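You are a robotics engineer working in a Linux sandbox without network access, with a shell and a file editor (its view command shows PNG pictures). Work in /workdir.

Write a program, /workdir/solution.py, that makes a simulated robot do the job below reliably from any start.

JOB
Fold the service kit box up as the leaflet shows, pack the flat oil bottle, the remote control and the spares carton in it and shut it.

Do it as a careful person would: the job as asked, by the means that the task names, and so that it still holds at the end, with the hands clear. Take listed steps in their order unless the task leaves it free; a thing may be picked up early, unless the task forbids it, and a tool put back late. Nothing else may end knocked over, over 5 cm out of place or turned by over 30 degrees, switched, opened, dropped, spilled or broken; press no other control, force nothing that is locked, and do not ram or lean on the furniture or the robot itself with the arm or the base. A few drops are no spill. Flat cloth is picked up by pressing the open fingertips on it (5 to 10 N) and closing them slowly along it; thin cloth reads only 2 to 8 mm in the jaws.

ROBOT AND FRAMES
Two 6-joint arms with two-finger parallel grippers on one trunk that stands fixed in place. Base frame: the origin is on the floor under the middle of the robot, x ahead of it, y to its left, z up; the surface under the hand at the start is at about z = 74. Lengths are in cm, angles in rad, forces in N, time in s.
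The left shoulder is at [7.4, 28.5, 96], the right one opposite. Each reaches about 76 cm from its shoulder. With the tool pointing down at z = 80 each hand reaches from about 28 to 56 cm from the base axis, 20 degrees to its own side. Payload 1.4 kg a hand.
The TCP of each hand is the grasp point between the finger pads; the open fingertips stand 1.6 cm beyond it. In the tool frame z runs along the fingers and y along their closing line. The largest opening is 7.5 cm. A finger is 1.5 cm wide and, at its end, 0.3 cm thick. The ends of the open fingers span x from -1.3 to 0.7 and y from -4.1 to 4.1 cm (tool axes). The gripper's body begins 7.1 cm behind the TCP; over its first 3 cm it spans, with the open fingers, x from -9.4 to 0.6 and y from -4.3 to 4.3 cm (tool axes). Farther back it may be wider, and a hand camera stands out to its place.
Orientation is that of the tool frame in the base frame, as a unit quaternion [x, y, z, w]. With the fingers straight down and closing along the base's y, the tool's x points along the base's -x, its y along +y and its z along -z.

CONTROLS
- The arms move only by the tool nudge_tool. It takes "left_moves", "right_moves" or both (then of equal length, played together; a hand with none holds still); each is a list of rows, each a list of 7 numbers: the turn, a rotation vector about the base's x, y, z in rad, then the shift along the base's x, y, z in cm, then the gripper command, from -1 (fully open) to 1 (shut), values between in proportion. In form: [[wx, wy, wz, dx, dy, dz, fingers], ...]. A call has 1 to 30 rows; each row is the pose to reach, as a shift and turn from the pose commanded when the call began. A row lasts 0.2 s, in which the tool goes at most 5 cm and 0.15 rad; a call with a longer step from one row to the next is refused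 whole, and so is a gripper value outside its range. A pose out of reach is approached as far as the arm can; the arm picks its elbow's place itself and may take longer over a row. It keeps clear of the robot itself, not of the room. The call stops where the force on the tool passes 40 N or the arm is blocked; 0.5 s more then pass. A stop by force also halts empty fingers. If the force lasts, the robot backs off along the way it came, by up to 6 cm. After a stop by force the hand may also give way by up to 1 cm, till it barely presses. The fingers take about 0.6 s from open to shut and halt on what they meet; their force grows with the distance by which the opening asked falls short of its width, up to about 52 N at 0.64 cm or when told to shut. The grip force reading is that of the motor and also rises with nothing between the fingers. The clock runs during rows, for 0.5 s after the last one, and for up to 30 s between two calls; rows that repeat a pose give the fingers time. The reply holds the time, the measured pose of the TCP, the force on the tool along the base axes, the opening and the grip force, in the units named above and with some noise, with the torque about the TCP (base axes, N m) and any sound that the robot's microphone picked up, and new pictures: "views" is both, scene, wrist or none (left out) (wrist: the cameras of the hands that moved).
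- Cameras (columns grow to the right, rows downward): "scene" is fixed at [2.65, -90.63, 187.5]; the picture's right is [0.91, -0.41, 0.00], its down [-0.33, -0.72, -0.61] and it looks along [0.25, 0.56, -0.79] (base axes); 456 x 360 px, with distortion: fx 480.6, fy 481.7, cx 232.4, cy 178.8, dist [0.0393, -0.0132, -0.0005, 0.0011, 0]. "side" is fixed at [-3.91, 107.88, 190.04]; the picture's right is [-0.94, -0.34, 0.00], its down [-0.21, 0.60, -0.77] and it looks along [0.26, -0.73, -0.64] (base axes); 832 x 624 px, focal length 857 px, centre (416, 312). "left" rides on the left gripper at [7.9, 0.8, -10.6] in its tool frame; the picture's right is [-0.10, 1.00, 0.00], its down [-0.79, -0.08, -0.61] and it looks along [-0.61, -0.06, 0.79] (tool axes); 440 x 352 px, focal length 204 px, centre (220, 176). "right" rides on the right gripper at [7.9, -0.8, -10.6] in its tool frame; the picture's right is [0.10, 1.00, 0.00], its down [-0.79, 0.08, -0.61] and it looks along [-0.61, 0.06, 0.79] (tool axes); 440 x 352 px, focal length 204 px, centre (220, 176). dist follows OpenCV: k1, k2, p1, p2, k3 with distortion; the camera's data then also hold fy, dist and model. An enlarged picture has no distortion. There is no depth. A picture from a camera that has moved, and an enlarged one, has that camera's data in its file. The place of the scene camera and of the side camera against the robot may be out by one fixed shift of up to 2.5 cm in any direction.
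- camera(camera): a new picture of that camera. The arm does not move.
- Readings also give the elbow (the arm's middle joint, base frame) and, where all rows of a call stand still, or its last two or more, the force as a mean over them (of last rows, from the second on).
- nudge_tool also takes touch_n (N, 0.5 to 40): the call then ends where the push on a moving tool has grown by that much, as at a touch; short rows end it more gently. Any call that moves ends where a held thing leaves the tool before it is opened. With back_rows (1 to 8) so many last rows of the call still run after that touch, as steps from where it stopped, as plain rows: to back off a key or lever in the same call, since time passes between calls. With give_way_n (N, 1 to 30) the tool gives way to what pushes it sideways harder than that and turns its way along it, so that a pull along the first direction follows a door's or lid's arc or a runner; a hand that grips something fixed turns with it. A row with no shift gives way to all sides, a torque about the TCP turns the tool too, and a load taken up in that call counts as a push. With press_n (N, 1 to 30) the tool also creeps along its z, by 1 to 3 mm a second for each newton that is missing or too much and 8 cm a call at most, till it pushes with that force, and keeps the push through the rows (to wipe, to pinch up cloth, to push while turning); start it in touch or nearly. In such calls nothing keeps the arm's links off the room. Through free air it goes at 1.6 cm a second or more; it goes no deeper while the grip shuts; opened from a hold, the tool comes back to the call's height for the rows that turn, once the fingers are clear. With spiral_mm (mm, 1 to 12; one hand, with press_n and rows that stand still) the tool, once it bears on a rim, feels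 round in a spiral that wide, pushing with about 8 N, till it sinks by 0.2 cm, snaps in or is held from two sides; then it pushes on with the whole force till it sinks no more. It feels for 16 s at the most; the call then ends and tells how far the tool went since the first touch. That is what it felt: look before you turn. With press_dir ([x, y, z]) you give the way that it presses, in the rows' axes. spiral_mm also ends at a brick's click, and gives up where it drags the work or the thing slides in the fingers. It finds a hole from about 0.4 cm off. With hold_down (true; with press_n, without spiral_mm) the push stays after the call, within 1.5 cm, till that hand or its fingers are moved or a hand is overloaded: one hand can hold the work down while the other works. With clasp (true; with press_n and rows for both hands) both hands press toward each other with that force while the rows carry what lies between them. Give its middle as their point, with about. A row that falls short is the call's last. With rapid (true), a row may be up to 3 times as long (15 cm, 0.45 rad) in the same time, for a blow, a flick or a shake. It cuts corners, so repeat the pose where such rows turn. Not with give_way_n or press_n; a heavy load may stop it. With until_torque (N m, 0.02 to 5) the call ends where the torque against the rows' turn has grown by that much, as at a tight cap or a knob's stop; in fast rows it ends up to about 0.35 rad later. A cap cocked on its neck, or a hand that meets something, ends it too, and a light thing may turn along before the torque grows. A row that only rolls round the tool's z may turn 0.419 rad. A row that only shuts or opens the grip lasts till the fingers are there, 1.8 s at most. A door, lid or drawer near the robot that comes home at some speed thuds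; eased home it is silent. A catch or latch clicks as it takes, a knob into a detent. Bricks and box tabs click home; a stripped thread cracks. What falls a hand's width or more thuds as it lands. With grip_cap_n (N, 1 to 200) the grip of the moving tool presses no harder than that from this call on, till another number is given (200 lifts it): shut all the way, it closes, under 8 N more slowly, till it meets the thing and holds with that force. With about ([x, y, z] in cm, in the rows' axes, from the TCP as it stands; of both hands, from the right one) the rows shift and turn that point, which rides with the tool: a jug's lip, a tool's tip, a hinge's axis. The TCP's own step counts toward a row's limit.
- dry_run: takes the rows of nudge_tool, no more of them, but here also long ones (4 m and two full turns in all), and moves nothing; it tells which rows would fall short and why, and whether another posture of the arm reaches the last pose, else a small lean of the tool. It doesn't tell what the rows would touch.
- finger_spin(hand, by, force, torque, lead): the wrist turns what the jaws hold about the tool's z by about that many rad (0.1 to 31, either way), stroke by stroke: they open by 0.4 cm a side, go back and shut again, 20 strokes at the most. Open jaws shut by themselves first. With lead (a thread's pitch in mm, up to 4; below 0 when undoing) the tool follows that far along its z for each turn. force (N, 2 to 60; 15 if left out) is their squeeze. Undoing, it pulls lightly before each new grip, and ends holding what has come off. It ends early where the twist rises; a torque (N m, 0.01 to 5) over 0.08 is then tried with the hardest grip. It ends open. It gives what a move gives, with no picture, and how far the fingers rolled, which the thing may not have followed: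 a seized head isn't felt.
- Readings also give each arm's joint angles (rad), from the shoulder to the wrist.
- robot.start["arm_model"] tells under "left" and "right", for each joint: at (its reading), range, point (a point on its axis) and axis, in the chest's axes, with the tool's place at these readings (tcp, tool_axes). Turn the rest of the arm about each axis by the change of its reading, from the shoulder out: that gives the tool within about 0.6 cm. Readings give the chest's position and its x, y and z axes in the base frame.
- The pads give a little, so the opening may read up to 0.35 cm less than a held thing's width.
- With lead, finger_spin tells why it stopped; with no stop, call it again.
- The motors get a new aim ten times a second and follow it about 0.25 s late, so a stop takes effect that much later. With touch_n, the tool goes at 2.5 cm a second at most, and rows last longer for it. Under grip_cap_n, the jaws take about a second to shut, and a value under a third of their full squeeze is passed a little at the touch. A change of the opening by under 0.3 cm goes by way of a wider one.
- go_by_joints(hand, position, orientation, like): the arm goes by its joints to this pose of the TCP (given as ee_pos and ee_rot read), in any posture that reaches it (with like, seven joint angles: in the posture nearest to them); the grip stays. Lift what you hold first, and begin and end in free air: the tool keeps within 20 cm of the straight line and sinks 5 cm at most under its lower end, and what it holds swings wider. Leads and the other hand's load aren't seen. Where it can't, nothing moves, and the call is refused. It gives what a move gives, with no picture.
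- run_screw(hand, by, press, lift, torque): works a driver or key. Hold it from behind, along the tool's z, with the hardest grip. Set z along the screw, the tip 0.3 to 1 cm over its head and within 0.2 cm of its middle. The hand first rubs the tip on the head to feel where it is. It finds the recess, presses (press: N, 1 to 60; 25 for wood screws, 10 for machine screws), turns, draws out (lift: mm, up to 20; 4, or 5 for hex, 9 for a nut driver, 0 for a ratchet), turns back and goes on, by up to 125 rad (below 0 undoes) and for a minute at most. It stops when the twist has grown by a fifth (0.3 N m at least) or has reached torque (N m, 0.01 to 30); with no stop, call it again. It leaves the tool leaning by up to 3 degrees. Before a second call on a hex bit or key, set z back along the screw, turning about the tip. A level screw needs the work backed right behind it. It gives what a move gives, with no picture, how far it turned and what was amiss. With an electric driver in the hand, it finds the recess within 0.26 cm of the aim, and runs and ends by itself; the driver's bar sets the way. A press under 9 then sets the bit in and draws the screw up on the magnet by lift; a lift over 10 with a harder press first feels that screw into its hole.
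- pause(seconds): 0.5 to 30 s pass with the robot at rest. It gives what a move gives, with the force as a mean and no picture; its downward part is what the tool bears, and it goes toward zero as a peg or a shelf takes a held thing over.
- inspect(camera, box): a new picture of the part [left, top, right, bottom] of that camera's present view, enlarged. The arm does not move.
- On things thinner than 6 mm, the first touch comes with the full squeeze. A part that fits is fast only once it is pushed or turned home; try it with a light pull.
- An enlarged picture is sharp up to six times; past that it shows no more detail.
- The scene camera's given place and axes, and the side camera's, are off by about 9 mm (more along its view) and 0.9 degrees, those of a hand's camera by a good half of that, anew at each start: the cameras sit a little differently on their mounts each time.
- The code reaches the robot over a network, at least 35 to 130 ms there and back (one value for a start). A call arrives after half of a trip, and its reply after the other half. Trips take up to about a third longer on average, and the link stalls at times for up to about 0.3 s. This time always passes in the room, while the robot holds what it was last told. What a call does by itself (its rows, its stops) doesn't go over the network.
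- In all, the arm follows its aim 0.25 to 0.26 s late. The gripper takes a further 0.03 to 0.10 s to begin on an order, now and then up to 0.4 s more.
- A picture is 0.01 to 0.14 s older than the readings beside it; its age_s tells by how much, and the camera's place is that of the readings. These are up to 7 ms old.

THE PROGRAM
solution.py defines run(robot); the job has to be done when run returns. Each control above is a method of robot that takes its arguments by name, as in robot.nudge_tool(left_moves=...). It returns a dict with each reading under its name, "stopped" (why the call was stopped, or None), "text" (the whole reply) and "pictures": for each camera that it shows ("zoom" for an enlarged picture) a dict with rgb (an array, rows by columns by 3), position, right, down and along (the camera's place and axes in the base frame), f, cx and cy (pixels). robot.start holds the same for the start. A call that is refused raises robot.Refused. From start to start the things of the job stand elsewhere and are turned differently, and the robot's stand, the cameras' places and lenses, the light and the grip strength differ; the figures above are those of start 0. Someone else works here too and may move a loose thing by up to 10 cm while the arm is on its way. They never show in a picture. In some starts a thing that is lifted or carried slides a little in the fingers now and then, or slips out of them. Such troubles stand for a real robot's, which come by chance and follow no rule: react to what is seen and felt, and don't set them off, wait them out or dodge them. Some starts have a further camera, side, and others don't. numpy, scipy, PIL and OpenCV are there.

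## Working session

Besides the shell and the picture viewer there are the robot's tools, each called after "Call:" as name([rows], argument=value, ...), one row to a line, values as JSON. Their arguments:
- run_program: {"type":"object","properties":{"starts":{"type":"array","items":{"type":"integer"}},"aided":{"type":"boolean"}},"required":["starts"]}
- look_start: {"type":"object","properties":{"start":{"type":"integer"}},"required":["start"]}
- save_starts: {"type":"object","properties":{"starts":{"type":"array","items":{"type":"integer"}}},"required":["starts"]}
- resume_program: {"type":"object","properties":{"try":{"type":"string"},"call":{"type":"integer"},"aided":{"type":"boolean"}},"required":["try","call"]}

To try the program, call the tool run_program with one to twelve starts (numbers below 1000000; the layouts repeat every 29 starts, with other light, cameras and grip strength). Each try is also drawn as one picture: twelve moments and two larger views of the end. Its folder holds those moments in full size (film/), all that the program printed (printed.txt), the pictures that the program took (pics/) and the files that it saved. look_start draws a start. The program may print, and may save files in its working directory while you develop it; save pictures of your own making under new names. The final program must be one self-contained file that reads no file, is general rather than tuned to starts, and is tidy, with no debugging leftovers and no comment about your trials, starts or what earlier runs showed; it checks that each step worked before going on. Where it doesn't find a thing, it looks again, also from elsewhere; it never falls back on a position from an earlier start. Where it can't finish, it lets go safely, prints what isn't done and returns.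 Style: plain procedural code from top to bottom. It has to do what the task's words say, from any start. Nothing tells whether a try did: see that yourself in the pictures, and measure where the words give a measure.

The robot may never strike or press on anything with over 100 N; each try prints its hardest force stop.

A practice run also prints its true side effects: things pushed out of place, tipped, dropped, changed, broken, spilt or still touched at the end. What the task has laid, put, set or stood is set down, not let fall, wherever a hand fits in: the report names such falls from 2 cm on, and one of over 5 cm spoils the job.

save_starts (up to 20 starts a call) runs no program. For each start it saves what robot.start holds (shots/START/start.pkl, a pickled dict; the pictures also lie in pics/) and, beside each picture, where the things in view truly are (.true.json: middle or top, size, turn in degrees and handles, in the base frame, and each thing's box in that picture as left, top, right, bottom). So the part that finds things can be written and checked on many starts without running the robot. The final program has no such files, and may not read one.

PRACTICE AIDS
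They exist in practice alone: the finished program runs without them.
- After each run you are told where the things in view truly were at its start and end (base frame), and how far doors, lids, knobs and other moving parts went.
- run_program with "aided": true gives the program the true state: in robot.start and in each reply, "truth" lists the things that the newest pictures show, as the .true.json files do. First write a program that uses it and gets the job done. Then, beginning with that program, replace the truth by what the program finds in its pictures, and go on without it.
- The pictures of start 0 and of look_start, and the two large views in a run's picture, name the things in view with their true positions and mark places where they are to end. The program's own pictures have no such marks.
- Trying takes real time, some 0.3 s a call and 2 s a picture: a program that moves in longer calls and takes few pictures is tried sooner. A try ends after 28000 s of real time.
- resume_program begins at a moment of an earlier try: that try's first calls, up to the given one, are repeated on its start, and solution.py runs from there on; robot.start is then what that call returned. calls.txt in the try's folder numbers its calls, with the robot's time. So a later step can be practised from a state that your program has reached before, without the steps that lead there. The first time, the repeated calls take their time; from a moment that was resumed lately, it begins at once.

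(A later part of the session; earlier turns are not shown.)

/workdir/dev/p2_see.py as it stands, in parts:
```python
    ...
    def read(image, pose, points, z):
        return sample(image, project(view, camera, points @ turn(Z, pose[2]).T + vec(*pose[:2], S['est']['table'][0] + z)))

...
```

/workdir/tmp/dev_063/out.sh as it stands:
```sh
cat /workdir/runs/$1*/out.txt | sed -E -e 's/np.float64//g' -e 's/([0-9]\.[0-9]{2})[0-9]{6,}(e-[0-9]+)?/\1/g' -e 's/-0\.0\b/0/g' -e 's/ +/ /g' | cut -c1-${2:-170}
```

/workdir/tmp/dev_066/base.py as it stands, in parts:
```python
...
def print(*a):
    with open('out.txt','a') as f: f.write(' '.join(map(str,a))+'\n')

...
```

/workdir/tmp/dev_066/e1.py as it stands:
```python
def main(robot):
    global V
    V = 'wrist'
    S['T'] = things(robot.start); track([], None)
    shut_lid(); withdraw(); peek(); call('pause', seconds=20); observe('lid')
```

```bash
cd /workdir && cat dev/p1_arm.py dev/p2_box.py; cat dev/d0.py; cat dev/e0.py dev/e1.py
```

```text
"""Fold the service kit box, pack it and shut it."""
import itertools
import re

import cv2
import numpy as np
from scipy.ndimage import map_coordinates, median_filter, minimum_filter
from scipy.spatial.distance import cdist
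from scipy.spatial.transform import Rotation

HANDS = ('left', 'right')
OTHER = {'left': 'right', 'right': 'left'}
X, Y, Z = np.eye(3)
DEG = np.pi / 180

# Everything the program has learnt so far in this run.
S = {}


class Trouble(Exception):
    """A step that could not be finished."""


class OutOfReach(Trouble):
    """A step for which no posture of the arms was found."""


class GivenUp(Exception):
    """A step that has failed too often."""


# ---------------------------------------------------------------- geometry

def vec(*v):
    return np.array(v, float)


def unit(v):
    return np.asarray(v, float) / np.linalg.norm(v)


def turn(axis, angle=1.0):
    """Rotation matrix of the rotation vector axis * angle."""
    return cv2.Rodrigues(np.asarray(axis, float) * angle)[0]


def rotvec(R):
    return Rotation.from_matrix(R).as_rotvec()


def cross(a, b):
    """Cross product of two vectors, or of two lists of them."""
    return a[..., [1, 2, 0]] * b[..., [2, 0, 1]] - a[..., [2, 0, 1]] * b[..., [1, 2, 0]]


def tool_axes(along, closing):
    """Tool orientation from the way the fingers point and their closing line."""
    z = unit(along)
    y = unit(closing - z * np.dot(closing, z))
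    return np.column_stack([cross(y, z), y, z])


# ---------------------------------------------------------------- the arms

SHOULDER = {'left': vec(6, 30, 96), 'right': vec(6, -30, 96)}
UPPER, FORE, CRANK, WRIST = 26.4, 25.22, 0.2402, 7.4
HAND = vec(4.45, 0, 16.63)
LOW = vec(-2.58, -1.53, 0.04, -1.53, 0.04, -2.05)
HIGH = vec(2.58, 2.05, 3.05, 1.53, 3.10, 2.05)
FRICTION = vec(4, 13, 9, 6, 6, 6) / 1000     # rad by which a joint trails its command
BACKLASH = 0.0022                            # rad by which a link trails its motor
SAG = vec(0, 0.5, 2, 3, 2, 0) / 1000           # rad per N m between motor and link
STIFF = vec(80, 80, 80, 10, 10, 10)          # N m per rad
TIP = 1.6
OPEN = 7.5


def chain(hand, q):
    """TCP, tool axes, and a point and the axis of each joint."""
    R1 = turn(Z, q[0])
    p2 = SHOULDER[hand] + 2 * R1[:, 0]
    lean = lambda a: R1[:, 0] * np.sin(a) + Z * np.cos(a)
    p3 = p2 + UPPER * lean(q[1])
    p4 = p3 + FORE * lean(q[1] + q[2] - CRANK)
    R4 = R1 @ turn(Y, q[1] + q[2] + q[3])
    p5 = p4 + WRIST * R4[:, 2]
    R = R4 @ turn(X, q[4] - np.pi / 2) @ turn(Z, q[5])
    return (p5 + R @ HAND, R, np.array([SHOULDER[hand], p2, p3, p4, p5, p5]),
            np.array([Z, R1[:, 1], R1[:, 1], R1[:, 1], R4[:, 0], R[:, 2]]))


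def solve_arm(hand, p, R):
    """Joint angles for a tool pose, and the room left to the limits (below 0: out of reach)."""
    w = p - R @ HAND - SHOULDER[hand]
    q1 = np.arctan2(w[1], w[0])
    L = turn(Z, -q1) @ R
    pitch = np.arctan2(L[0, 2], L[2, 2]) % (2 * np.pi)
    M = turn(Y, -pitch) @ L
    r, z = np.hypot(w[0], w[1]) - 2 - WRIST * np.sin(pitch), w[2] - WRIST * np.cos(pitch)
    c = (r * r + z * z - UPPER ** 2 - FORE ** 2) / (2 * UPPER * FORE)
    bend = np.arccos(np.clip(c, -1, 1))
    q2 = np.arctan2(r, z) - np.arctan2(FORE * np.sin(bend), UPPER + FORE * np.cos(bend))
    q = vec(q1, q2, bend + CRANK, pitch - q2 - bend - CRANK,
            np.arctan2(-M[1, 2], M[2, 2]) + np.pi / 2, np.arctan2(-M[0, 1], M[0, 0]))
    return q, min((q - LOW).min(), (HIGH - q).min(), 2 * (0.98 - c))


def read_joints(hand, reply):
    """The six joint readings, both arms in the right arm's senses of turn."""
    q = np.array(reply[hand + '_joint angles'], float)[[0, 1, 3, 4, 5, 6]]
    return q if hand == 'right' else q * vec(-1, 1, 1, 1, -1, -1) + vec(0, 0, 0, 0, np.pi, 0)


def torques(hand, q, goal):
    """Joint torques (N m) of a goal's force, which acts e cm from between the fingertips along their line."""
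    p, R, at, axes = chain(hand, q)
    return (cross(p + R @ vec(0, goal['e'], TIP) - at, goal['f']) * axes).sum(1) / 100


def weight_torques(hand, q):
    p, R, at, axes = chain(hand, q)
    links = [(1, (at[1] + at[2]) / 2, 14.4), (2, (at[2] + at[3]) / 2, 9.6), (3, (at[3] + at[4]) / 2, 4.6),
             (4, at[4], 3.9), (5, at[4] + 6.5 * R[:, 2], 6.9)]
    return sum((cross(c - at, -n * Z) * axes).sum(1) * (np.arange(6) <= j) for j, c, n in links) / 100


def link_shift(hand, q, sense, goal):
    """How far the links stand from their motors' readings, apart from the fixed offsets."""
    return SAG * (weight_torques(hand, q) - torques(hand, q, goal)) - BACKLASH * sense


def link_angles(hand):
    """Present joint readings with sag and backlash, but without the fixed offsets."""
    q = read_joints(hand, S['reply'])
    return q + link_shift(hand, q, S['sense'][hand], S['goal'][hand])


def hand_pose(hand):
    """Best knowledge of where the point between the fingertips is, and of the tool's axes."""
    p, R = chain(hand, link_angles(hand) + S['est'][hand][:6])[:2]
    return p + TIP * R[:, 2], R


def call(name, **args):
    try:
        reply = getattr(S['robot'], name)(**args)
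    except S['robot'].Refused as why:
        for hand in HANDS:
            resume_from_readings(hand)
        raise Trouble('the robot refused a move (%s)' % why)
    if 'left_joint angles' in reply:
        S['reply'] = reply
    if re.search('heard:.*click', reply['text']):
        S['clicked'] = True
    return reply


def start_arms(robot):
    S.update(robot=robot, reply=robot.start, cmd={}, goal={}, sense={}, trim={}, want={}, astray={})
    for hand in HANDS:
        S['sense'][hand] = np.zeros(6)
        S['goal'][hand] = {'f': np.zeros(3), 'w': OPEN, 'e': 0.0}
        resume_from_readings(hand)


def resume_from_readings(hand):
    reply = S['reply']
    S['cmd'][hand] = vec(*reply[hand + '_ee_pos']), Rotation.from_quat(reply[hand + '_ee_rot']).as_matrix()
    S['want'][hand] = read_joints(hand, reply)
    S['trim'][hand], S['astray'][hand] = np.zeros(6), True
    S['goal'][hand] = {**S['goal'][hand], 'f': np.zeros(3)}
    S['goal'][hand]['p'], S['goal'][hand]['R'] = hand_pose(hand)


def motor_angles(hand, goal, sense):
    """Joint readings at which the fingertips are truly at the goal."""
    q, room = solve_arm(hand, goal['p'] - TIP * goal['R'][:, 2], goal['R'])
    q = q - S['est'][hand][:6]
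    return q - link_shift(hand, q, sense, goal), room


def blend(a, b, share):
    out = {k: a[k] + share * (b[k] - a[k]) for k in 'pfwe'}
    out['R'] = turn(rotvec(b['R'] @ a['R'].T), share) @ a['R']
    return out


def move(step=2.0, still=1, views=None, **args):
    """Lead one or both hands through goals: dicts of the fingertips' place p, the tool's axes R,
    the opening w and the force f to push with. What a goal leaves out stays as it was."""
    ways = {h: args.pop(h) for h in HANDS if h in args}
    ways = {h: w if isinstance(w, list) else [w] for h, w in ways.items()}
    goals = {h: [S['goal'][h]] for h in ways}
    for i in range(max(map(len, ways.values()))):
        legs = {h: (goals[h][-1], {**goals[h][-1], **(w[i] if i < len(w) else {})}) for h, w in ways.items()}
        n = max(max(np.linalg.norm(b['p'] - a['p']) / step, np.linalg.norm(rotvec(b['R'] @ a['R'].T)) / 0.11,
                    np.linalg.norm(b['f'] - a['f']) / 4, abs(b['w'] - a['w']) / 2.5) for a, b in legs.values())
        n = max(1, int(np.ceil(n - 1e-6)))
        for h, (a, b) in legs.items():
            goals[h] += [blend(a, b, (k + 1) / n) for k in range(n)]
    rows = {h: [] for h in ways}
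    for h in ways:
        sense, before = S['sense'][h], motor_angles(h, goals[h][0], 0)[0]
        for goal in goals[h][1:] + goals[h][-1:] * still:
            q, room = motor_angles(h, goal, 0)
            if room < -0.02:
                raise OutOfReach('the %s hand cannot reach %s' % (h, np.round(goal['p'], 1)))
            sense, before = np.clip(sense + (q - before) / 0.003, -1, 1), q
            q = q + BACKLASH * sense
            aim = q + FRICTION * sense + torques(h, q, goal) / STIFF + S['trim'][h]
            rows[h].append((goal, sense, q, chain(h, np.clip(aim, LOW + vec(0, 0, 0.3, 0, 0, 0), HIGH))[:2]))
    return play(rows, views, args)


def play(rows, views, args, again=2):
    """Send the rows in calls of 30, with rows put in where a step would be too long.
    A stop lets both hands go slack: a hand that held the card down does so again, and work on the card goes on."""
    last = {h: S['cmd'][h] for h in rows}
    fine = {h: [] for h in rows}
    for row in zip(*rows.values()):
        row = dict(zip(rows, row))
        steps = {h: (r[3][0] - last[h][0], rotvec(r[3][1] @ last[h][1].T)) for h, r in row.items()}
        n = 1 + int(max(max(np.linalg.norm(d) / 4.9, np.linalg.norm(w) / 0.147) for d, w in steps.values()))
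        for h, (d, w) in steps.items():
            fine[h] += [row[h][:3] + ((last[h][0] + d * k / n, turn(w, k / n) @ last[h][1]),) for k in range(1, n + 1)]
            last[h] = row[h][3]
    total = len(next(iter(fine.values())))
    for first in range(0, total, 30):
        more = {'views': views} if views and first + 30 >= total else {}
        for h in fine:
            p0, R0 = S['cmd'][h]
            part = fine[h][first:first + 30]
            more[h + '_moves'] = [[*rotvec(R @ R0.T).tolist(), *(p - p0).tolist(),
                                   float(np.clip(1 - 2 * goal['w'] / OPEN, -1, 1))] for goal, _, _, (p, R) in part]
            S['goal'][h], S['sense'][h], S['want'][h], S['cmd'][h] = part[-1]
        reply = call('nudge_tool', **args, **more)
        if reply['stopped']:
            goals = dict(S['goal'])
            for h in HANDS:
                resume_from_readings(h)
            for h in HANDS:
                if h not in fine and goals[h]['f'].any() and again:
                    move(**{h: goals[h]})
            row = re.search(r'row (\d+)', reply['stopped'])
            row = first + int(row.group(1)) - 1 if row else first
            let_slip = 'held thing' in reply['stopped'] and not S.get('carrying')
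            if again > 0 and (let_slip or any(way[row][0]['f'].any() for way in fine.values())):
                return play({h: way[row:] + way[-1:] for h, way in fine.items()}, views, args, again - (0.5 if let_slip else 2))
            break
    return reply


def miss(hand):
    """From the goal to where the fingertips are."""
    return hand_pose(hand)[0] - S['goal'][hand]['p']


def settle(*hands, within=0.12, views=None):
    """In free air: correct the command until the fingertips are at their goal."""
    for _ in range(3):
        off = [h for h in hands if np.linalg.norm(miss(h)) > within]
        if not off:
            break
        for h in off:
            short = S['want'][h] - read_joints(h, S['reply'])
            sense = np.where(np.abs(short) > 0.002, np.sign(short), S['sense'][h])
            S['trim'][h] = np.clip(S['trim'][h] + 0.7 * short * (sense * S['sense'][h] > 0.5), -0.03, 0.03)
            S['sense'][h] = sense
        move(**{h: {} for h in off})


# ---------------------------------------------------------------- the box

CARD = 0.3
# name: parent, a point of the crease, its axis, outline (cm, on the flat blank; y towards the lid)
PANELS = {
    'base': (None, None, None, [(-10.15, -8.15), (10.15, -8.15), (10.15, 8.15), (-10.15, 8.15)]),
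    'front': ('base', (0, -8.15), -X, [(-10.35, -8.15), (-10.35, -12.97), (10.35, -12.97), (10.35, -8.15)]),
    'top': ('front', (0, -12.97), -X, [(-9.9, -12.97), (-9.9, -13.66), (9.9, -13.66), (9.9, -12.97)]),
    'inner': ('top', (0, -13.66), -X, [(-9.9, -13.66), (-9.7, -18.3), (-7.4, -18.3), (-7.25, -18.6), (-4.1, -18.6),
                                       (-3.95, -18.3), (3.95, -18.3), (4.1, -18.6), (7.25, -18.6), (7.4, -18.3),
                                       (9.7, -18.3), (9.9, -13.66)]),
    'back': ('base', (0, 8.15), X, [(10.2, 8.15), (10.2, 12.95), (-10.2, 12.95), (-10.2, 8.15)]),
    'lid': ('back', (0, 12.95), X, [(9.75, 12.95), (9.75, 28.27), (-9.75, 28.27), (-9.75, 12.95)]),
    'flap': ('lid', (0, 28.27), X, [(9.2, 28.27), (8.05, 32.19), (-8.05, 32.19), (-9.2, 28.27)]),
}
for side, sign in (('+', 1), ('-', -1)):
    for name, parent, point, axis, outline in (
            ('side', 'base', (10.15, 0), -sign * Y, [(10.15, -7.85), (14.97, -7.85), (14.97, 7.85), (10.15, 7.85)]),
            ('ear', 'side' + side, (0, -7.82), -X,
             [(10.55, -7.82), (10.55, -13.8), (13.85, -13.8), (14.85, -12.1), (14.85, -7.82)]),
            ('rear', 'side' + side, (0, 7.82), X,
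             [(14.85, 7.82), (14.85, 11.6), (13.85, 13.35), (10.55, 13.35), (10.55, 7.82)]),
            ('wing', 'lid', (9.7, 0), -sign * Y,
             [(9.7, 13.5), (10.8, 13.7), (12, 14.8), (13, 16.4), (13.75, 18), (13.75, 26), (9.7, 27.6)])):
        PANELS[name + side] = (parent, (sign * point[0], point[1]), axis, [(sign * x, y) for x, y in outline[::sign]])
CREASES = list(PANELS)[1:]


OUTLINES = [np.c_[panel[3], np.zeros(len(panel[3]))] for panel in PANELS.values()]


def outline_points():
    """Points all round each panel: the panel's number, the point, and the outward direction there."""
    found = []
    for k, outline in enumerate(OUTLINES):
        for a, b in zip(outline, np.roll(outline, -1, 0)):
            length = np.linalg.norm(b - a)
            found += [(k, *(a + share * (b - a)), *cross(b - a, Z) / length)
                      for share in np.linspace(0.12, 0.88, int(length * 1.6)) if length > 1.5]
    found = np.array(found)
    return found[:, 0].astype(int), found[:, 1:4], found[:, 4:]


EDGE_PANEL, EDGE_POINT, EDGE_OUT = outline_points()


def box_frame(est=None):
    """Middle of the base's underside, and the box's axes."""
    box = (est or S['est'])['box']
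    return vec(box[0], box[1], (est or S['est'])['table'][0]), turn(Z, box[2])


def on_box(x, y, z=0.0):
    origin, axes = box_frame()
    return origin + axes @ vec(x, y, z)


def box_dir(x, y, z=0.0):
    return box_frame()[1] @ vec(x, y, z)


def angle(name):
    return S['est'][name][0] / DEG


def with_angles(angles):
    """The estimates with some creases at other angles (degrees)."""
    return {**S['est'], **{name: vec(a * DEG) for name, a in angles.items()}}


def expect(angles):
    S['est'] = with_angles(angles)


def panel_frames(est):
    """For each panel the rotation and shift from the flat blank to the base frame."""
    origin, axes = box_frame(est)
    frames = {'base': (axes, origin + Z * CARD / 2)}
    for name in CREASES:
        parent, point, axis, _ = PANELS[name]
        R, t = frames[parent]
        fold = turn(axis, est[name][0])
        frames[name] = R @ fold, t + R @ (vec(*point, 0) - fold @ vec(*point, 0))
    return frames

# ======== development harness
import pickle, time, traceback, base64
LOG = []
MOCK = False
V = 'wrist'
LAST = 'wrist'
TRIES = 3
AID = True
_call = call
def call(name, **args):
    r = _call(name, **args)
    S['n'] = S.get('n', 0) + 1
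    rec = {k: v for k, v in r.items() if k not in ('pictures', 'text')}
    rec['pics'] = {c: {a: b for a, b in p.items() if a != 'rgb'} for c, p in (r.get('pictures') or {}).items()}
    if not MOCK:
        for c, p in (r.get('pictures') or {}).items():
            cv2.imwrite('c%03d_%s.png' % (S['n'], c), p['rgb'][:, :, ::-1])
        LOG.append((S['n'], name, args, rec, pickle.dumps({k: v for k, v in S.items() if k not in ('robot', 'reply', 'views', 'scene', 'free', 'T') and not k.startswith('_')})))
    T = things(r); S.setdefault('T', {}).update(T)
    if r.get('stopped'): say('STOP', r['stopped'][:110])
    snd = [l for l in r['text'].split('\n') if l and name == 'nudge_tool' and not l.startswith(('left_', 'right_', 'chest', 'time_s')) and 'joints allow' not in l and 'stops so far' not in l and not r.get('stopped')]
    if snd: say('NOTE', snd)
    return r
_take_view = take_view
def take_view(camera, pic):
    v = _take_view(camera, pic) if 'rgb' in pic else {'hand': camera}
    v['n'] = S.get('n', 0)
    return v
def note(kind, **data):
    if not MOCK: LOG.append((S.get('n', 0), kind, data, {}, pickle.dumps({k: v for k, v in S.items() if k not in ('robot', 'reply', 'views', 'scene', 'free') and not k.startswith('_')})))
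def ids(views): return [(v['n'], v['hand']) for v in views]
def say(*a):
    with open('out.txt', 'a') as f: f.write('[%d] ' % S.get('n', 0) + ' '.join(str(np.round(x, 2)) if isinstance(x, (np.ndarray, float)) else str(tuple(round(float(y), 2) if isinstance(y, float) else y for y in x)) if isinstance(x, (tuple, list)) else str(x) for x in a) + '\n')
NAMES = {'left side': 'side-', 'right side': 'side+', 'left front ear': 'ear-', 'right front ear': 'ear+', 'left back ear': 'rear-', 'right back ear': 'rear+', 'front wall': 'front', 'wall top': 'top', 'inner wall': 'inner', 'back wall': 'back', 'lid': 'lid', 'lid flap': 'flap', 'left lid wing': 'wing-', 'right lid wing': 'wing+', 'flat oil bottle': 'oil bottle'}
def things(r):
    out = {}
    for x in r.get('truth') or []:
        n = x['name'].replace('service kit ', '').replace('box ', '')
        if NAMES.get(n, n) in PANELS or NAMES.get(n, n) in ITEMS or n == 'box': out[NAMES.get(n, n)] = x
    return out
def true_box(T):
    b = T['box']; a = np.radians(b['yaw']); num = []
    for n in ('front', 'back'):
        if n in T: num.append((vec(*T[n]['pivot']) - b['centre']) * (1 if n == 'back' else -1))
    for n in ('side+', 'side-'):
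        if n in T: num.append(turn(Z, np.pi / 2) @ (vec(*T[n]['pivot']) - b['centre']) * (1 if n == 'side+' else -1))
    if num:
        d = np.sum(num, 0); a2 = np.arctan2(-d[0], d[1]); a += np.clip((a2 - a + np.pi) % (2 * np.pi) - np.pi, -.009, .009)
    return vec(*b['centre'][:2], a)
def hinges(r, T=None):
    T = T or things(r); out = []
    for n in CREASES + ['box']:
        if n in T:
            t = '%s=%.0f' % (n, T[n]['now']) if n != 'box' else 'box %s %s t%s' % (T['box']['centre'], T['box']['yaw'], T['box']['tilt'])
            if t.replace('-0', '0') != S.setdefault('_h', {}).get(n, n + '=0'): out.append(t)
            S['_h'][n] = t.replace('-0', '0')
    return ' '.join(out)
def peek(tag='', rad=16):
    if MOCK or 'side' not in S['cams']: return
    p = S['cams']['side']; L = (on_box(0, 0, 3) - p['position']) @ np.column_stack([p['right'], p['down'], p['along']]); u, v = p['f'] * L[:2] / L[2] + [p['cx'], p['cy']]; s = p['f'] * rad / L[2]
    r = call('inspect', camera='side', box=[int(max(0, u - s * 1.3)), int(max(0, v - s)), int(min(832, u + s * 1.3)), int(min(624, v + s))]); say(tag, 'peek', hinges(r))
def run(robot):
    np.set_printoptions(suppress=True, linewidth=200)
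    try:
        if RESUME:
            S.update(pickle.loads(base64.b64decode(RESUME))); S['robot'] = robot; S['reply'] = robot.start
            S.setdefault('shifts', 0)
            if 'edge' in S: S['free'] = true_free()
        else:
            if not MOCK: pickle.dump({k: v for k, v in robot.start.items()}, open('start.pkl', 'wb'))
            S['cams'] = {c: {a: b for a, b in p.items() if a != 'rgb'} for c, p in robot.start['pictures'].items()}
            S['T'] = things(robot.start)
        main(robot)
    except Exception:
        say(traceback.format_exc())
    finally:
        say('END', S['reply']['time_s'])
        if not MOCK: pickle.dump(LOG, open('log.pkl', 'wb'))
def held(hold): return (S['_free'], *(box_frame()[1].T @ (hold['p'] - on_box(0, 0)))[:2], *hold['R'][:2, 2])
def trace(h, tag=''):
    if MOCK: return
    r = S['reply']; o, A = box_frame(); g = S['goal'][h]; R = hand_pose(h)[1]
    f = lambda v, k=1: ','.join('%.*f' % (k, x) for x in v)
    z = A.T @ R[:, 2]; want = g['p'] + g['e'] * g['R'][:, 1]
    say(tag, h[0].upper(), f(A.T @ (want - o)), 'miss', f(A.T @ (fingertip(h) - want)), 'tilt', f(np.degrees(np.arctan2(z[:2], -z[2])), 0), 'w', r[h + '_grip_width'], '%.0fN' % r[h + '_finger_force'],
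        'f', f(A.T @ g['f'], 0), 'F', f(A.T @ vec(*r.get(h + '_mean force', r[h + '_ft_force'])), 0), hinges(r))
LAYOUT = [(48.9, -0.1), (47.8, 7.6), (40.8, -7.7), (46.6, -1.6), (46.8, 1.0), (44.8, -10.8), (48.4, -14.9), (41.3, -7.9), (46.2, -12.2), (41.1, -7.5), (45.5, -19.4), (33.7, -17.7), (39.0, -18.0), (41.3, -12.5), (47.6, -1.7), (47.0, -3.3), (49.7, -14.3), (45.3, -8.2), (47.5, -9.7), (38.1, 8.0), (43.0, -7.5), (51.2, -11.6), (41.1, 8.3), (38.4, -16.5), (46.2, -6.3), (50.3, -16.5), (52.7, 5.4), (37.8, -1.9), (44.3, -2.1)]
EDGES = [23,23,21,25,34,23,25,21,22,19,27,18.5,17,28.5,25,31,27,28,29,24.5,23,33.5,24,18,30,22,31,17,25]
FEET = [(70,-2,72,-34),(66,-8,76,26),(56,36,65,-4),(71,29,73,-12),(76,4,80,36),(68,27,72,-12),(66,-26,70,12),(60,-30,72,5),(69,-38,69,5),(64,15,66,-24),(72,20,78,-20),(53,14,67,-25),(59,27,65,-15),(72,22,74,-22),(66,23,73,-15),(71,15,77,-30),(70,20,76,-20),(73,6,73,-32),(70,-7,72,30),(63,-30,72,8),(62,31,73,-8),(71,17,79,-22),(63,21,69,-12),(55,-22,60,20),(70,-22,78,15),(65,10,66,-28),(72,11,76,-28),(60,18,70,-14),(66,0,74,35)]
def gauged(b):
    g, at = S['gauge'], S['anchor']
    return np.r_[(turn(Z, g[2]) @ vec(*(b[:2] - at[:2]), 0))[:2] + at[:2] + g[:2], b[2] + g[2]]
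def true_free():
    x, y = np.meshgrid(MAP_X, MAP_Y, indexing='ij')
    return (x > S['edge'] + 1) & (x < S['far'][None] - 2) & (y > -48) & (y < 42) & ((y < 32) | (x < 42))
_find_blank, _map_bench, _find_item, _survey, _track = find_blank, map_bench, find_item, survey, track
def wrap(a, p=2 * np.pi): return (a + p / 2) % p - p / 2
def find_blank(views):
    note('find_blank', views=ids(views))
    ok = MOCK or _find_blank(views)
    if 'box' in S['T']:
        S['anchor'] = true_box(S['T']); S['gauge'] = np.zeros(3); S['anchor'][2] = S['est']['box'][2] + wrap(S['anchor'][2] - S['est']['box'][2])
        if MOCK: S['est']['box'] = S['anchor'].copy()
        S['lay'] = int(np.argmin(np.linalg.norm(np.array(LAYOUT) - S['anchor'][:2], axis=1)))
    say('blank', ok, S['est']['box'], S.get('anchor'))
    return ok
def survey():
    a = np.ones(1) if MOCK else _survey()
    if 'anchor' in S: S['gauge'] = S['est']['box'] - S['anchor']
    say('layout', S.get('lay'), 'gauge', S.get('gauge'), S['est']['table'], 'agree', a)
    return a
def map_bench(views):
    note('map_bench', views=ids(views))
    if not MOCK: return _map_bench(views)
    S['edge'] = EDGES[S['lay']] + S['gauge'][0]; x0, y0, x1, y1 = FEET[S['lay']]
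    ends = sorted([(y0, x0), (y1, x1)])
    S['far'] = np.where((MAP_Y > ends[0][0] - 2) & (MAP_Y < ends[1][0] + 2), np.interp(MAP_Y, *zip(*ends)), 200.0)
    S['free'] = true_free()
def find_item(name, views, near=None, least=0.4):
    note('find_item', name=name, views=ids(views), near=near)
    if MOCK and near is not None: return near.copy()
    if MOCK and S['items'].get(name) is not None: return S['items'][name]
    x = S['T'].get(name); b = x and gauged(vec(*x['centre'][:2], np.radians(x['yaw'])))
    if MOCK: return b
    f = _find_item(name, views, near, least)
    if x and f is not None:
        d = f - b; d[2] = wrap(d[2], np.pi); say('item', name, f, 'err', d, *(['z', x['centre'][2], 'tilt', x['tilt']] if x['tilt'] > 3 else []), 'WRONG' * bool(np.abs(d * (1, 1, 10)).max() > 2))
    else: say('item', name, f, 'true', b, 'NONE' * (f is None))
    return f
def track(views, name):
    note('track', name=name, views=ids(views))
    if MOCK: return np.ones(1)
    a = _track(views, name); T = S['T']
    if 'box' not in T:
        say('SEEN t=%.0f' % S['reply']['time_s'], a, S['est']['box'], ' '.join('%s=%.0f' % (n, angle(n)) for n in CREASES if abs(angle(n)) > 2.5))
        return a
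    b = gauged(true_box(T)); d = S['est']['box'] - b; d[2] = wrap(d[2])
    tol = lambda n: 5 if 'side' in n or 'wing' in n else 9 if 'ear' in n or n == 'front' else 16
    off = {n: T[n]['now'] for n in CREASES if n in T and abs(T[n]['now'] - angle(n)) > tol(n)}
    now = {n: round(T[n]['now']) for n in CREASES if n in T}; was = S.get('_was', {}); S['_was'] = now
    say('SEEN t=%.0f' % S['reply']['time_s'], a, S['est']['box'], 'err', d, *['TILT %s' % T['box']['tilt']] * (T['box']['tilt'] > 3),
        ' '.join('%s=%.0f/%.0f' % (n, v, angle(n)) for n, v in now.items() if abs(v - was.get(n, 0)) > 2 or n in off or n == name), *['WRONG', *off] * bool(off))
    return a
def main(robot):
    job(robot)
_fold_panel, _roll_front = fold_panel, roll_front
def fold_panel(name):
    S['nb'] = S.get('nb', 0) + (S['breaks'] > 0)
    if S['breaks'] >= 3 or 'wing' in name or S.get('lay') == 27 and angle('ear+') > 40: raise GivenUp('enough')
    _fold_panel(name)
def roll_front():
    S['nr'] = S.get('nr', 0) + 1
    if S['nr'] > 3: raise GivenUp('enough')
    _roll_front()
_turn_ear = turn_ear
def turn_ear(name):
    if S.get('lay') == 27: raise GivenUp('enough')
    _turn_ear(name)
def main(robot):
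    job(robot)
```

```bash
cd /workdir && ls runs | tail -50; cat dev/out.sh; cat dev/ev_break.py; nproc
```

```text
063_start11
063_start13
063_start19
063_start21
063_start22
063_start24
063_start26
063_start4
063_start5
063_start7
063_start9
064_start9
065_start1
065_start10
065_start12
065_start13
065_start2
065_start21
065_start24
065_start3
065_start4
065_start5
065_start6
065_start8
066_start12
066_start13
066_start14
066_start15
066_start16
066_start17
066_start18
066_start2
066_start20
066_start23
066_start25
066_start8
067_start106
067_start107
067_start108
067_start109
067_start113
067_start114
067_start115
067_start87
067_start94
067_start95
067_start96
067_start98
068_start107
068_start114
cat /workdir/runs/$1/out.txt | sed -E -e 's/np.float64//g' -e 's/([0-9]\.[0-9]{2})[0-9]{6,}(e-[0-9]+)?/\1/g' -e 's/-0\.0\b/0/g' -e 's/ +/ /g' | cut -c1-${2:-170}
exec(open('/workdir/dev/vs.py').read())
import re
for r in sys.argv[1:]:
    lines=open('/workdir/runs/%s/out.txt'%r).read().split('\n')
    for i,l in enumerate(lines):
        m=re.match(r'\[(\d+)\] break (\S+) (\w+) (\(.*\)) (\S+) (\d+)',l)
        if not m: continue
        name,hand=m.group(2),m.group(3); dips=[]; res='?'; last=None
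        for k in lines[i+1:]:
            d=re.match(r'\[(\d+)\] dip (\S+) .* miss (\S+) tilt (\S+) w (\S+) (\d+)N',k)
            if d: dips.append('d%s t%s w%s %sN'%(d.group(2),d.group(4),d.group(5),d.group(6)))
            if 'SEEN' in k or 'TROUBLE' in k: break
            if ' miss ' in k: last=int(k[1:k.index(']')])
        try:
            L=[x for x in runlog(r) if x[0]==last and x[3].get('pics')][0]; v=get_view(r,last,hand); restore(L,r); T=S['T']
            at,axis,out,up=crease(name)
            if (out[0]<.7 or 'side' not in name) and os.environ.get('FAR'): continue
            e=truth_est(); before=dict(S['est']); S['est']=e
            a=adjust([v],{'box':vec(1,1,.02)},(12,9,6,4,3,2),3*PLAY)
            d=S['est']['box']-e['box']; pl=v['play']; R0=camera_pose(v,e,np.zeros(7))[1]; R1=camera_pose(v,e)[1]
            p0=chain(hand,v['q']+e[hand][:6])[0]; p1=chain(hand,v['q']+e[hand][:6]+pl[:6])[0]
            res='%3.0f'%T['top' if name=='inner' else name]['now']+' agree %.2f out-err %5.2f z %5.2f tilt-err %5.2f'%(a[0],(p1-p0-d*(1,1,0))@out,(p1-p0)[2],rotvec(R1@R0.T)@axis/DEG)
        except Exception as ex: res=repr(ex)[:40]
        print(r[:3],r[9:].ljust(3),name.ljust(5),hand[0],m.group(5),m.group(6),res,'|',' ; '.join(dips),flush=True)
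2
```

```bash
cd /workdir && cat > dev/ev_b2.py <<'EOF'
import re,sys,glob
rows=[]
for f in sorted(glob.glob('/workdir/runs/06[2-8]_start*/out.txt')):
    lines=open(f).read().split('\n'); r=f.split('/')[-2]
    for i,l in enumerate(lines):
        m=re.match(r'\[(\d+)\] break (\S+) (\w+) (\(.*\)) (\S+) (\d+)',l)
        if not m: continue
        name,hand=m.group(2),m.group(3); dips=[]; mx=0; 
        key='top' if name=='inner' else name
        after=None
        for k in lines[i+1:]:
            d=re.match(r'\[(\d+)\] dip (\S+) .* miss (\S+) tilt (\S+) w (\S+) (\d+)N',k)
            if d: dips.append((float(d.group(2)),d.group(3),d.group(4),float(d.group(5)),int(d.group(6))))
            for a in re.findall(re.escape(key)+r'=(-?\d+)',k): mx=max(mx,int(a))
            if 'SEEN' in k or 'TROUBLE' in k: break
        if dips and (len(sys.argv)<2 or sys.argv[1] in name):
            opt=re.sub('np.float64','',m.group(4))
            print(r[1:3],r[9:].ljust(3),name.ljust(5),hand[0],opt.replace(' ',''),m.group(5),m.group(6),'%3d'%mx,'|',' ; '.join('d%.1f m%s t%s w%.2f %dN'%d for d in dips))
EOF
python3 dev/ev_b2.py side | awk '{print}' | head -150
```

```text
63 0   side+ l (0,-0.0,-1) 20 30  46 | d-3.4 m-0.2,0.3,0.1 t-4,0 w6.31 14N
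63 0   side- l (-2.5,-0.0,1) 15 21   4 | d-2.3 m-0.1,0.2,0.1 t2,1 w6.35 12N
63 0   side- l (-2.5,-0.0,1) 15 21  10 | d-2.9 m-0.3,0.2,0.2 t2,-0 w6.27 9N
63 11  side- r (0,-0.0,1) 20 30  42 | d-3.3 m-0.3,0.2,0.2 t3,-0 w6.04 12N
63 11  side+ r (0,-0.05,-1) 17.5 21  29 | d-2.3 m0.2,0.2,0.4 t-2,-2 w6.72 8N ; d-1.5 m-0.3,0.3,0.3 t-2,-2 w5.68 11N
63 13  side- r (0,-0.0,1) 20 30  48 | d-3.4 m0.2,0.2,0.3 t4,-0 w6.47 15N
63 13  side+ r (-5,0.05,-1) 15 21  30 | d-2.3 m0.1,0.2,0.2 t-2,3 w6.15 15N
63 19  side+ l (0,-0.0,-1) 20 30  35 | d-3.5 m-0.1,0.4,0.2 t-4,0 w6.50 9N
63 19  side- l (-2.5,-0.0,1) 15 21   6 | d-2.3 m-0.0,0.2,0.1 t2,0 w6.27 13N
63 19  side- l (-2.5,-0.0,1) 15 21   8 | d-2.9 m-0.2,0.3,0.1 t2,1 w5.55 8N ; d-2.1 m0.1,0.1,0.1 t2,1 w5.62 13N
63 21  side- r (-2.5,-0.0,1) 20 30  17 | d-3.5 m-0.1,-0.0,0.1 t3,-1 w6.18 8N
63 22  side+ l (0,-0.0,-1) 20 30  46 | d-3.4 m-0.1,-0.0,0.2 t-4,-1 w6.29 15N
63 22  side- l (-2.5,-0.0,1) 15 21   0 | d-2.3 m-0.1,0.2,0.1 t2,0 w6.08 12N
63 22  side- l (0,-0.0,1) 15 30   1 | d-2.9 m-0.2,0.4,0.1 t2,0 w5.79 11N ; d-2.1 m0.1,0.2,0.1 t2,1 w5.74 10N
63 22  side- l (0,-0.0,1) 15 21   4 | d-1.3 m0.0,0.3,0.1 t1,0 w6.25 12N
63 22  side- l (0,-0.0,1) 15 30  13 | d-1.9 m0.0,0.2,0.1 t2,0 w6.48 10N
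63 24  side- r (-2.5,-0.0,1) 20 30  45 | d-3.4 m0.1,0.5,0.2 t4,1 w6.25 11N
63 24  side+ r (-5,0.15,-1) 15 21   0 | d-2.3 m0.8,0.6,0.3 t-1,10 w5.95 10N
63 24  side+ r (-5,0.15,-1) 15 21   2 | d-2.9 m1.3,0.8,0.3 t-0,11 w5.42 9N ; d-2.1 m-0.1,-0.1,0.2 t-2,8 w6.55 11N
63 24  side+ r (-5,0.1,-1) 15 21   0 | d-2.7 m1.0,0.7,0.4 t-0,7 w4.80 4N ; d-1.9 m0.5,-0.3,0.3 t-0,4 w4.86 3N
63 24  side+ r (-5,0.1,-1) 15 21   1 | d-2.5 m0.8,0.6,0.3 t-1,8 w5.98 10N
63 24  side+ r (-5,0.1,-1) 15 21   0 | d-3.1 m1.1,0.7,0.3 t-0,8 w6.05 11N
63 26  side- r (0,-0.0,1) 20 21  35 | d-3.5 m0.1,-0.0,0.0 t4,-1 w6.36 15N
63 26  side+ r (-5,-0.15,1) 15 21   0 | d-2.3 m0.1,-0.0,-0.0 t-2,-9 w6.04 9N
63 26  side+ r (-5,-0.15,1) 15 21   2 | d-2.9 m0.3,-0.1,-0.1 t-2,-9 w5.92 10N
63 26  side+ r (-5,-0.15,1) 15 21   4 | d-3.5 m0.4,-0.0,-0.0 t-2,-9 w5.68 10N ; d-2.7 m0.0,0.1,-0.0 t-2,-9 w5.80 9N
63 26  side+ r (-5,0.1,-1) 15 21  15 | d-1.9 m-0.0,0.0,-0.1 t-2,5 w6.24 10N
63 4   side- r (0,-0.0,1) 20 21  34 | d-3.4 m-0.0,0.1,0.2 t4,-0 w6.30 15N
63 4   side+ r (-5,0.05,-1) 15 21   6 | d-2.3 m0.1,0.2,0.0 t-2,3 w6.19 14N
63 5   side- r (0,-0.0,1) 20 30  37 | d-3.4 m0.3,0.4,0.2 t4,0 w6.34 14N
63 5   side+ r (-5,-0.0,-1) 15 21   9 | d-2.3 m0.2,0.3,0.1 t-2,1 w6.31 14N
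63 7   side- r (0,-0.0,1) 20 30  15 | d-3.4 m-0.1,-0.3,0.2 t3,-1 w5.94 15N
63 7   side+ r (-2.5,-0.0,-1) 15 21   0 | d-2.3 m0.1,0.3,0.3 t-2,1 w6.32 10N
63 7   side+ r (-2.5,-0.0,-1) 15 21   0 | d-2.9 m0.3,0.2,0.2 t-2,1 w6.20 11N
63 7   side+ r (-2.5,-0.0,-1) 15 21   8 | d-3.5 m0.4,0.2,0.3 t-2,0 w6.00 15N
63 9   side- r (0,-0.0,1) 20 30  44 | d-3.4 m-0.2,0.5,0.2 t2,1 w6.40 12N
63 9   side+ r (-2.5,-0.0,-1) 15 21   9 | d-2.3 m0.1,0.0,0.1 t-2,-0 w6.26 14N
65 1   side+ l (0,-0.0,-1) 20 30   4 | d-3.4 m0.2,0.1,0.3 t-3,-0 w6.57 14N
65 1   side+ l (0,-0.0,-1) 20 30  49 | d-4.0 m0.4,0.1,0.3 t-3,-1 w6.12 9N
65 1   side- l (-2.5,-0.0,1) 15 21   7 | d-2.3 m-0.1,0.3,-0.2 t2,0 w6.23 13N
65 10  side- r (0,-0.0,1) 20 30  39 | d-3.4 m0.2,0.3,0.2 t5,-0 w6.35 15N
65 10  side+ r (-2.5,-0.0,-1) 15 21   7 | d-2.3 m0.1,0.1,0.0 t-1,-0 w6.82 12N ; d-1.5 m-0.4,0.3,0.0 t-2,1 w6.11 15N
65 12  side- r (0,-0.0,1) 20 30  40 | d-3.4 m-0.2,0.3,0.4 t2,0 w5.73 16N ; d-2.6 m0.2,0.8,0.4 t2,1 w5.55 7N
65 12  side+ r (0,-0.05,-1) 15 30   7 | d-2.3 m0.1,0.3,0.3 t-2,-2 w6.54 14N
65 13  side- r (0,-0.0,1) 20 30  45 | d-3.4 m0.1,0.1,0.2 t4,-0 w6.18 8N
65 13  side+ r (-5,-0.0,-1) 15 21   3 | d-2.3 m0.2,0.4,0.2 t-2,1 w6.29 14N
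65 13  side+ r (-5,-0.0,-1) 15 21  29 | d-2.9 m0.2,0.4,0.2 t-2,0 w6.32 14N
65 21  side- r (-2.5,-0.0,1) 20 30  18 | d-3.5 m0.2,0.2,0.1 t4,-0 w6.59 11N
65 21  side+ r (-5,-0.0,-1) 15 21   0 | d-2.3 m0.1,0.3,0.0 t-2,1 w6.46 10N
65 21  side+ r (-5,-0.0,-1) 15 21   7 | d-2.9 m0.3,0.3,0.1 t-2,1 w5.86 14N
65 24  side- r (0,-0.0,1) 20 30  45 | d-3.4 m0.2,0.4,0.2 t4,-0 w6.35 16N
65 24  side+ r (-2.5,-0.0,-1) 15 21   7 | d-2.3 m0.2,0.0,0.3 t-2,1 w6.62 15N
65 3   side- r (0,-0.0,1) 20 30  40 | d-3.5 m0.0,0.1,0.1 t4,-1 w6.34 15N
65 3   side+ r (-2.5,-0.0,-1) 15 21   1 | d-2.3 m0.2,0.2,0.1 t-2,0 w6.12 7N
65 3   side+ r (-2.5,-0.0,-1) 15 21   0 | d-2.9 m0.3,0.2,0.2 t-2,0 w6.21 10N
65 3   side+ r (0,-0.0,-1) 15 21   5 | d-3.5 m0.3,0.4,0.2 t-2,1 w6.17 14N
65 3   side+ r (0,-0.0,-1) 15 21  29 | d-4.1 m0.5,0.2,0.2 t-3,-0 w5.71 10N ; d-3.3 m0.3,0.5,0.2 t-2,1 w5.80 11N
65 4   side- r (0,-0.0,1) 20 21  34 | d-3.4 m-0.0,-0.0,0.2 t4,-1 w6.26 14N
65 4   side+ r (-5,0.05,-1) 15 21   5 | d-2.3 m0.2,0.2,0.0 t-2,3 w6.08 10N
65 4   side+ r (-5,0.05,-1) 15 21  27 | d-2.9 m0.3,0.3,0.1 t-2,3 w5.80 11N ; d-2.1 m-0.2,0.2,0.0 t-2,3 w6.05 11N
65 5   side- r (0,-0.0,1) 20 30  37 | d-3.4 m0.2,0.3,0.2 t4,0 w6.33 13N
65 5   side+ r (-2.5,-0.0,-1) 15 21   9 | d-2.3 m0.2,0.5,0.1 t-2,1 w6.20 14N
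65 6   side- r (0,-0.0,1) 20 30   1 | d-3.4 m-0.4,-0.1,0.1 t4,-1 w7.16 15N ; d-2.6 m-0.4,0.0,0.1 t3,-1 w7.27 10N
65 6   side- r (0,-0.0,1) 20 30  43 | d-1.8 m-0.0,-0.1,0.1 t2,-1 w6.08 14N
65 6   side+ r (-2.5,-0.0,-1) 15 21  31 | d-2.3 m0.2,0.3,0.2 t-2,1 w6.16 14N
65 8   side- r (0,-0.0,1) 20 30  42 | d-3.4 m0.0,0.1,0.2 t4,-1 w6.70 16N
65 8   side+ r (-5,-0.0,-1) 15 21   7 | d-2.3 m0.0,0.2,0.1 t-2,1 w6.16 13N
66 12  side- r (0,-0.0,1) 20 30  39 | d-3.4 m-0.2,-0.0,0.4 t3,0 w5.79 6N ; d-2.6 m0.1,0.3,0.3 t2,0 w5.64 12N
66 12  side+ r (0,-0.0,-1) 15 21   0 | d-2.3 m0.0,0.4,0.3 t-2,1 w6.69 10N
66 12  side+ r (0,-0.0,-1) 15 21   0 | d-2.9 m0.4,0.2,0.3 t-2,1 w6.30 12N
66 12  side+ r (0,-0.0,-1) 15 21   8 | d-3.5 m0.3,0.4,0.3 t-3,1 w6.06 15N
66 13  side- r (0,-0.0,1) 20 30  44 | d-3.4 m0.0,0.0,0.3 t4,-1 w6.12 15N
66 13  side+ r (-5,-0.0,-1) 15 21   0 | d-2.3 m0.1,0.4,0.1 t-2,1 w6.21 14N
66 13  side+ r (-2.5,-0.0,-1) 15 21  32 | d-2.9 m0.2,0.3,0.2 t-2,1 w6.32 8N
66 14  side- r (0,-0.0,1) 20 30  15 | d-3.4 m-0.2,0.3,0.2 t3,-0 w6.18 10N
66 14  side+ r (-2.5,-0.0,-1) 15 21   8 | d-2.3 m-0.0,0.4,-0.1 t-2,1 w6.36 8N
66 15  side- r (-2.5,-0.0,1) 20 30  42 | d-3.5 m-0.0,0.1,0.0 t4,-1 w6.49 16N
66 15  side+ r (-5,-0.0,-1) 15 21  10 | d-2.3 m-0.0,0.1,-0.1 t-2,-0 w6.53 15N
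66 16  side- r (0,-0.0,1) 20 30  43 | d-3.4 m0.2,0.2,0.2 t4,-0 w6.29 14N
66 16  side+ r (-2.5,-0.0,-1) 15 21   6 | d-2.3 m0.1,0.2,0.2 t-2,0 w6.50 14N
66 17  side- r (0,-0.0,1) 20 30  47 | d-3.4 m0.3,0.4,0.1 t5,0 w6.54 14N
66 17  side+ r (-2.5,-0.0,-1) 15 21   9 | d-2.3 m0.0,0.2,-0.0 t-2,1 w6.32 13N
66 18  side- r (0,-0.0,1) 20 30  47 | d-3.5 m0.1,0.1,0.2 t4,-1 w6.51 7N
66 18  side+ r (-2.5,-0.0,-1) 15 21   9 | d-2.3 m-0.0,0.2,-0.0 t-2,0 w6.44 10N
66 2   side- r (0,-0.0,1) 20 30  37 | d-3.4 m-0.0,-0.1,0.2 t4,-1 w6.27 9N
66 2   side+ r (-2.5,-0.0,-1) 15 21   0 | d-2.3 m0.1,0.3,0.1 t-2,1 w6.11 14N
66 2   side+ r (-2.5,-0.0,-1) 15 21   7 | d-2.9 m0.1,0.3,-0.1 t-3,1 w6.01 14N
66 20  side- r (0,-0.0,1) 20 30  16 | d-3.4 m-0.2,-0.0,0.1 t3,-0 w6.06 16N
66 20  side+ r (-2.5,-0.0,-1) 15 21   4 | d-2.3 m0.0,0.2,0.2 t-2,0 w6.54 14N
66 20  side+ r (-2.5,-0.0,-1) 15 21   5 | d-2.9 m0.3,0.2,0.2 t-2,0 w6.02 8N
66 20  side+ r (0,-0.0,-1) 15 21   9 | d-3.5 m0.4,0.2,0.2 t-2,0 w5.71 8N ; d-2.7 m0.1,0.4,0.2 t-2,1 w5.76 14N
66 23  side- r (0,-0.0,1) 20 30  15 | d-3.4 m-0.1,0.3,0.2 t3,1 w5.87 14N
66 23  side+ r (0,-0.0,-1) 15 30  11 | d-2.3 m0.1,0.3,0.1 t-2,1 w6.27 15N
66 25  side- r (0,-0.0,1) 20 30  44 | d-3.4 m-0.0,0.0,0.1 t4,-1 w6.07 16N
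66 25  side+ r (-2.5,-0.0,-1) 15 21   7 | d-2.3 m0.1,0.3,0.1 t-2,1 w6.47 14N
66 8   side- r (0,-0.0,1) 20 30   2 | d-3.4 m0.0,0.3,0.1 t4,0 w6.78 16N ; d-2.6 m0.2,0.4,0.2 t3,0 w6.36 16N
66 8   side- r (0,-0.0,1) 20 30  47 | d-3.2 m-0.1,0.1,0.2 t3,-0 w6.56 12N
66 8   side+ r (-5,-0.0,-1) 15 21   7 | d-2.3 m0.0,0.1,0.1 t-2,0 w6.20 15N
68 107 side- r (0,-0.0,1) 20 30  41 | d-3.4 m-0.1,0.1,0.1 t4,-0 w6.24 11N
68 107 side+ r (-2.5,-0.0,-1) 15 21   9 | d-2.3 m0.2,0.4,0.1 t-2,1 w6.30 14N
68 114 side- r (0,-0.0,1) 20 30   1 | d-3.4 m0.1,0.4,0.3 t4,0 w6.95 14N ; d-2.6 m0.1,0.4,0.2 t3,0 w6.69 15N
68 114 side- r (0,-0.0,1) 20 30  40 | d-3.2 m-0.2,0.0,0.2 t3,-1 w6.57 10N
68 114 side+ r (-2.5,-0.0,-1) 15 21   1 | d-2.3 m-0.1,0.5,-0.0 t-2,1 w5.47 13N ; d-1.5 m-0.3,0.4,-0.0 t-2,1 w5.51 7N
68 114 side+ r (-2.5,-0.0,-1) 15 21   0 | d-0.7 m-0.2,0.3,0.0 t-1,1 w6.00 12N
68 114 side+ r (0,-0.0,-1) 15 21   0 | d-1.3 m-0.3,0.3,-0.0 t-2,1 w6.23 8N
```

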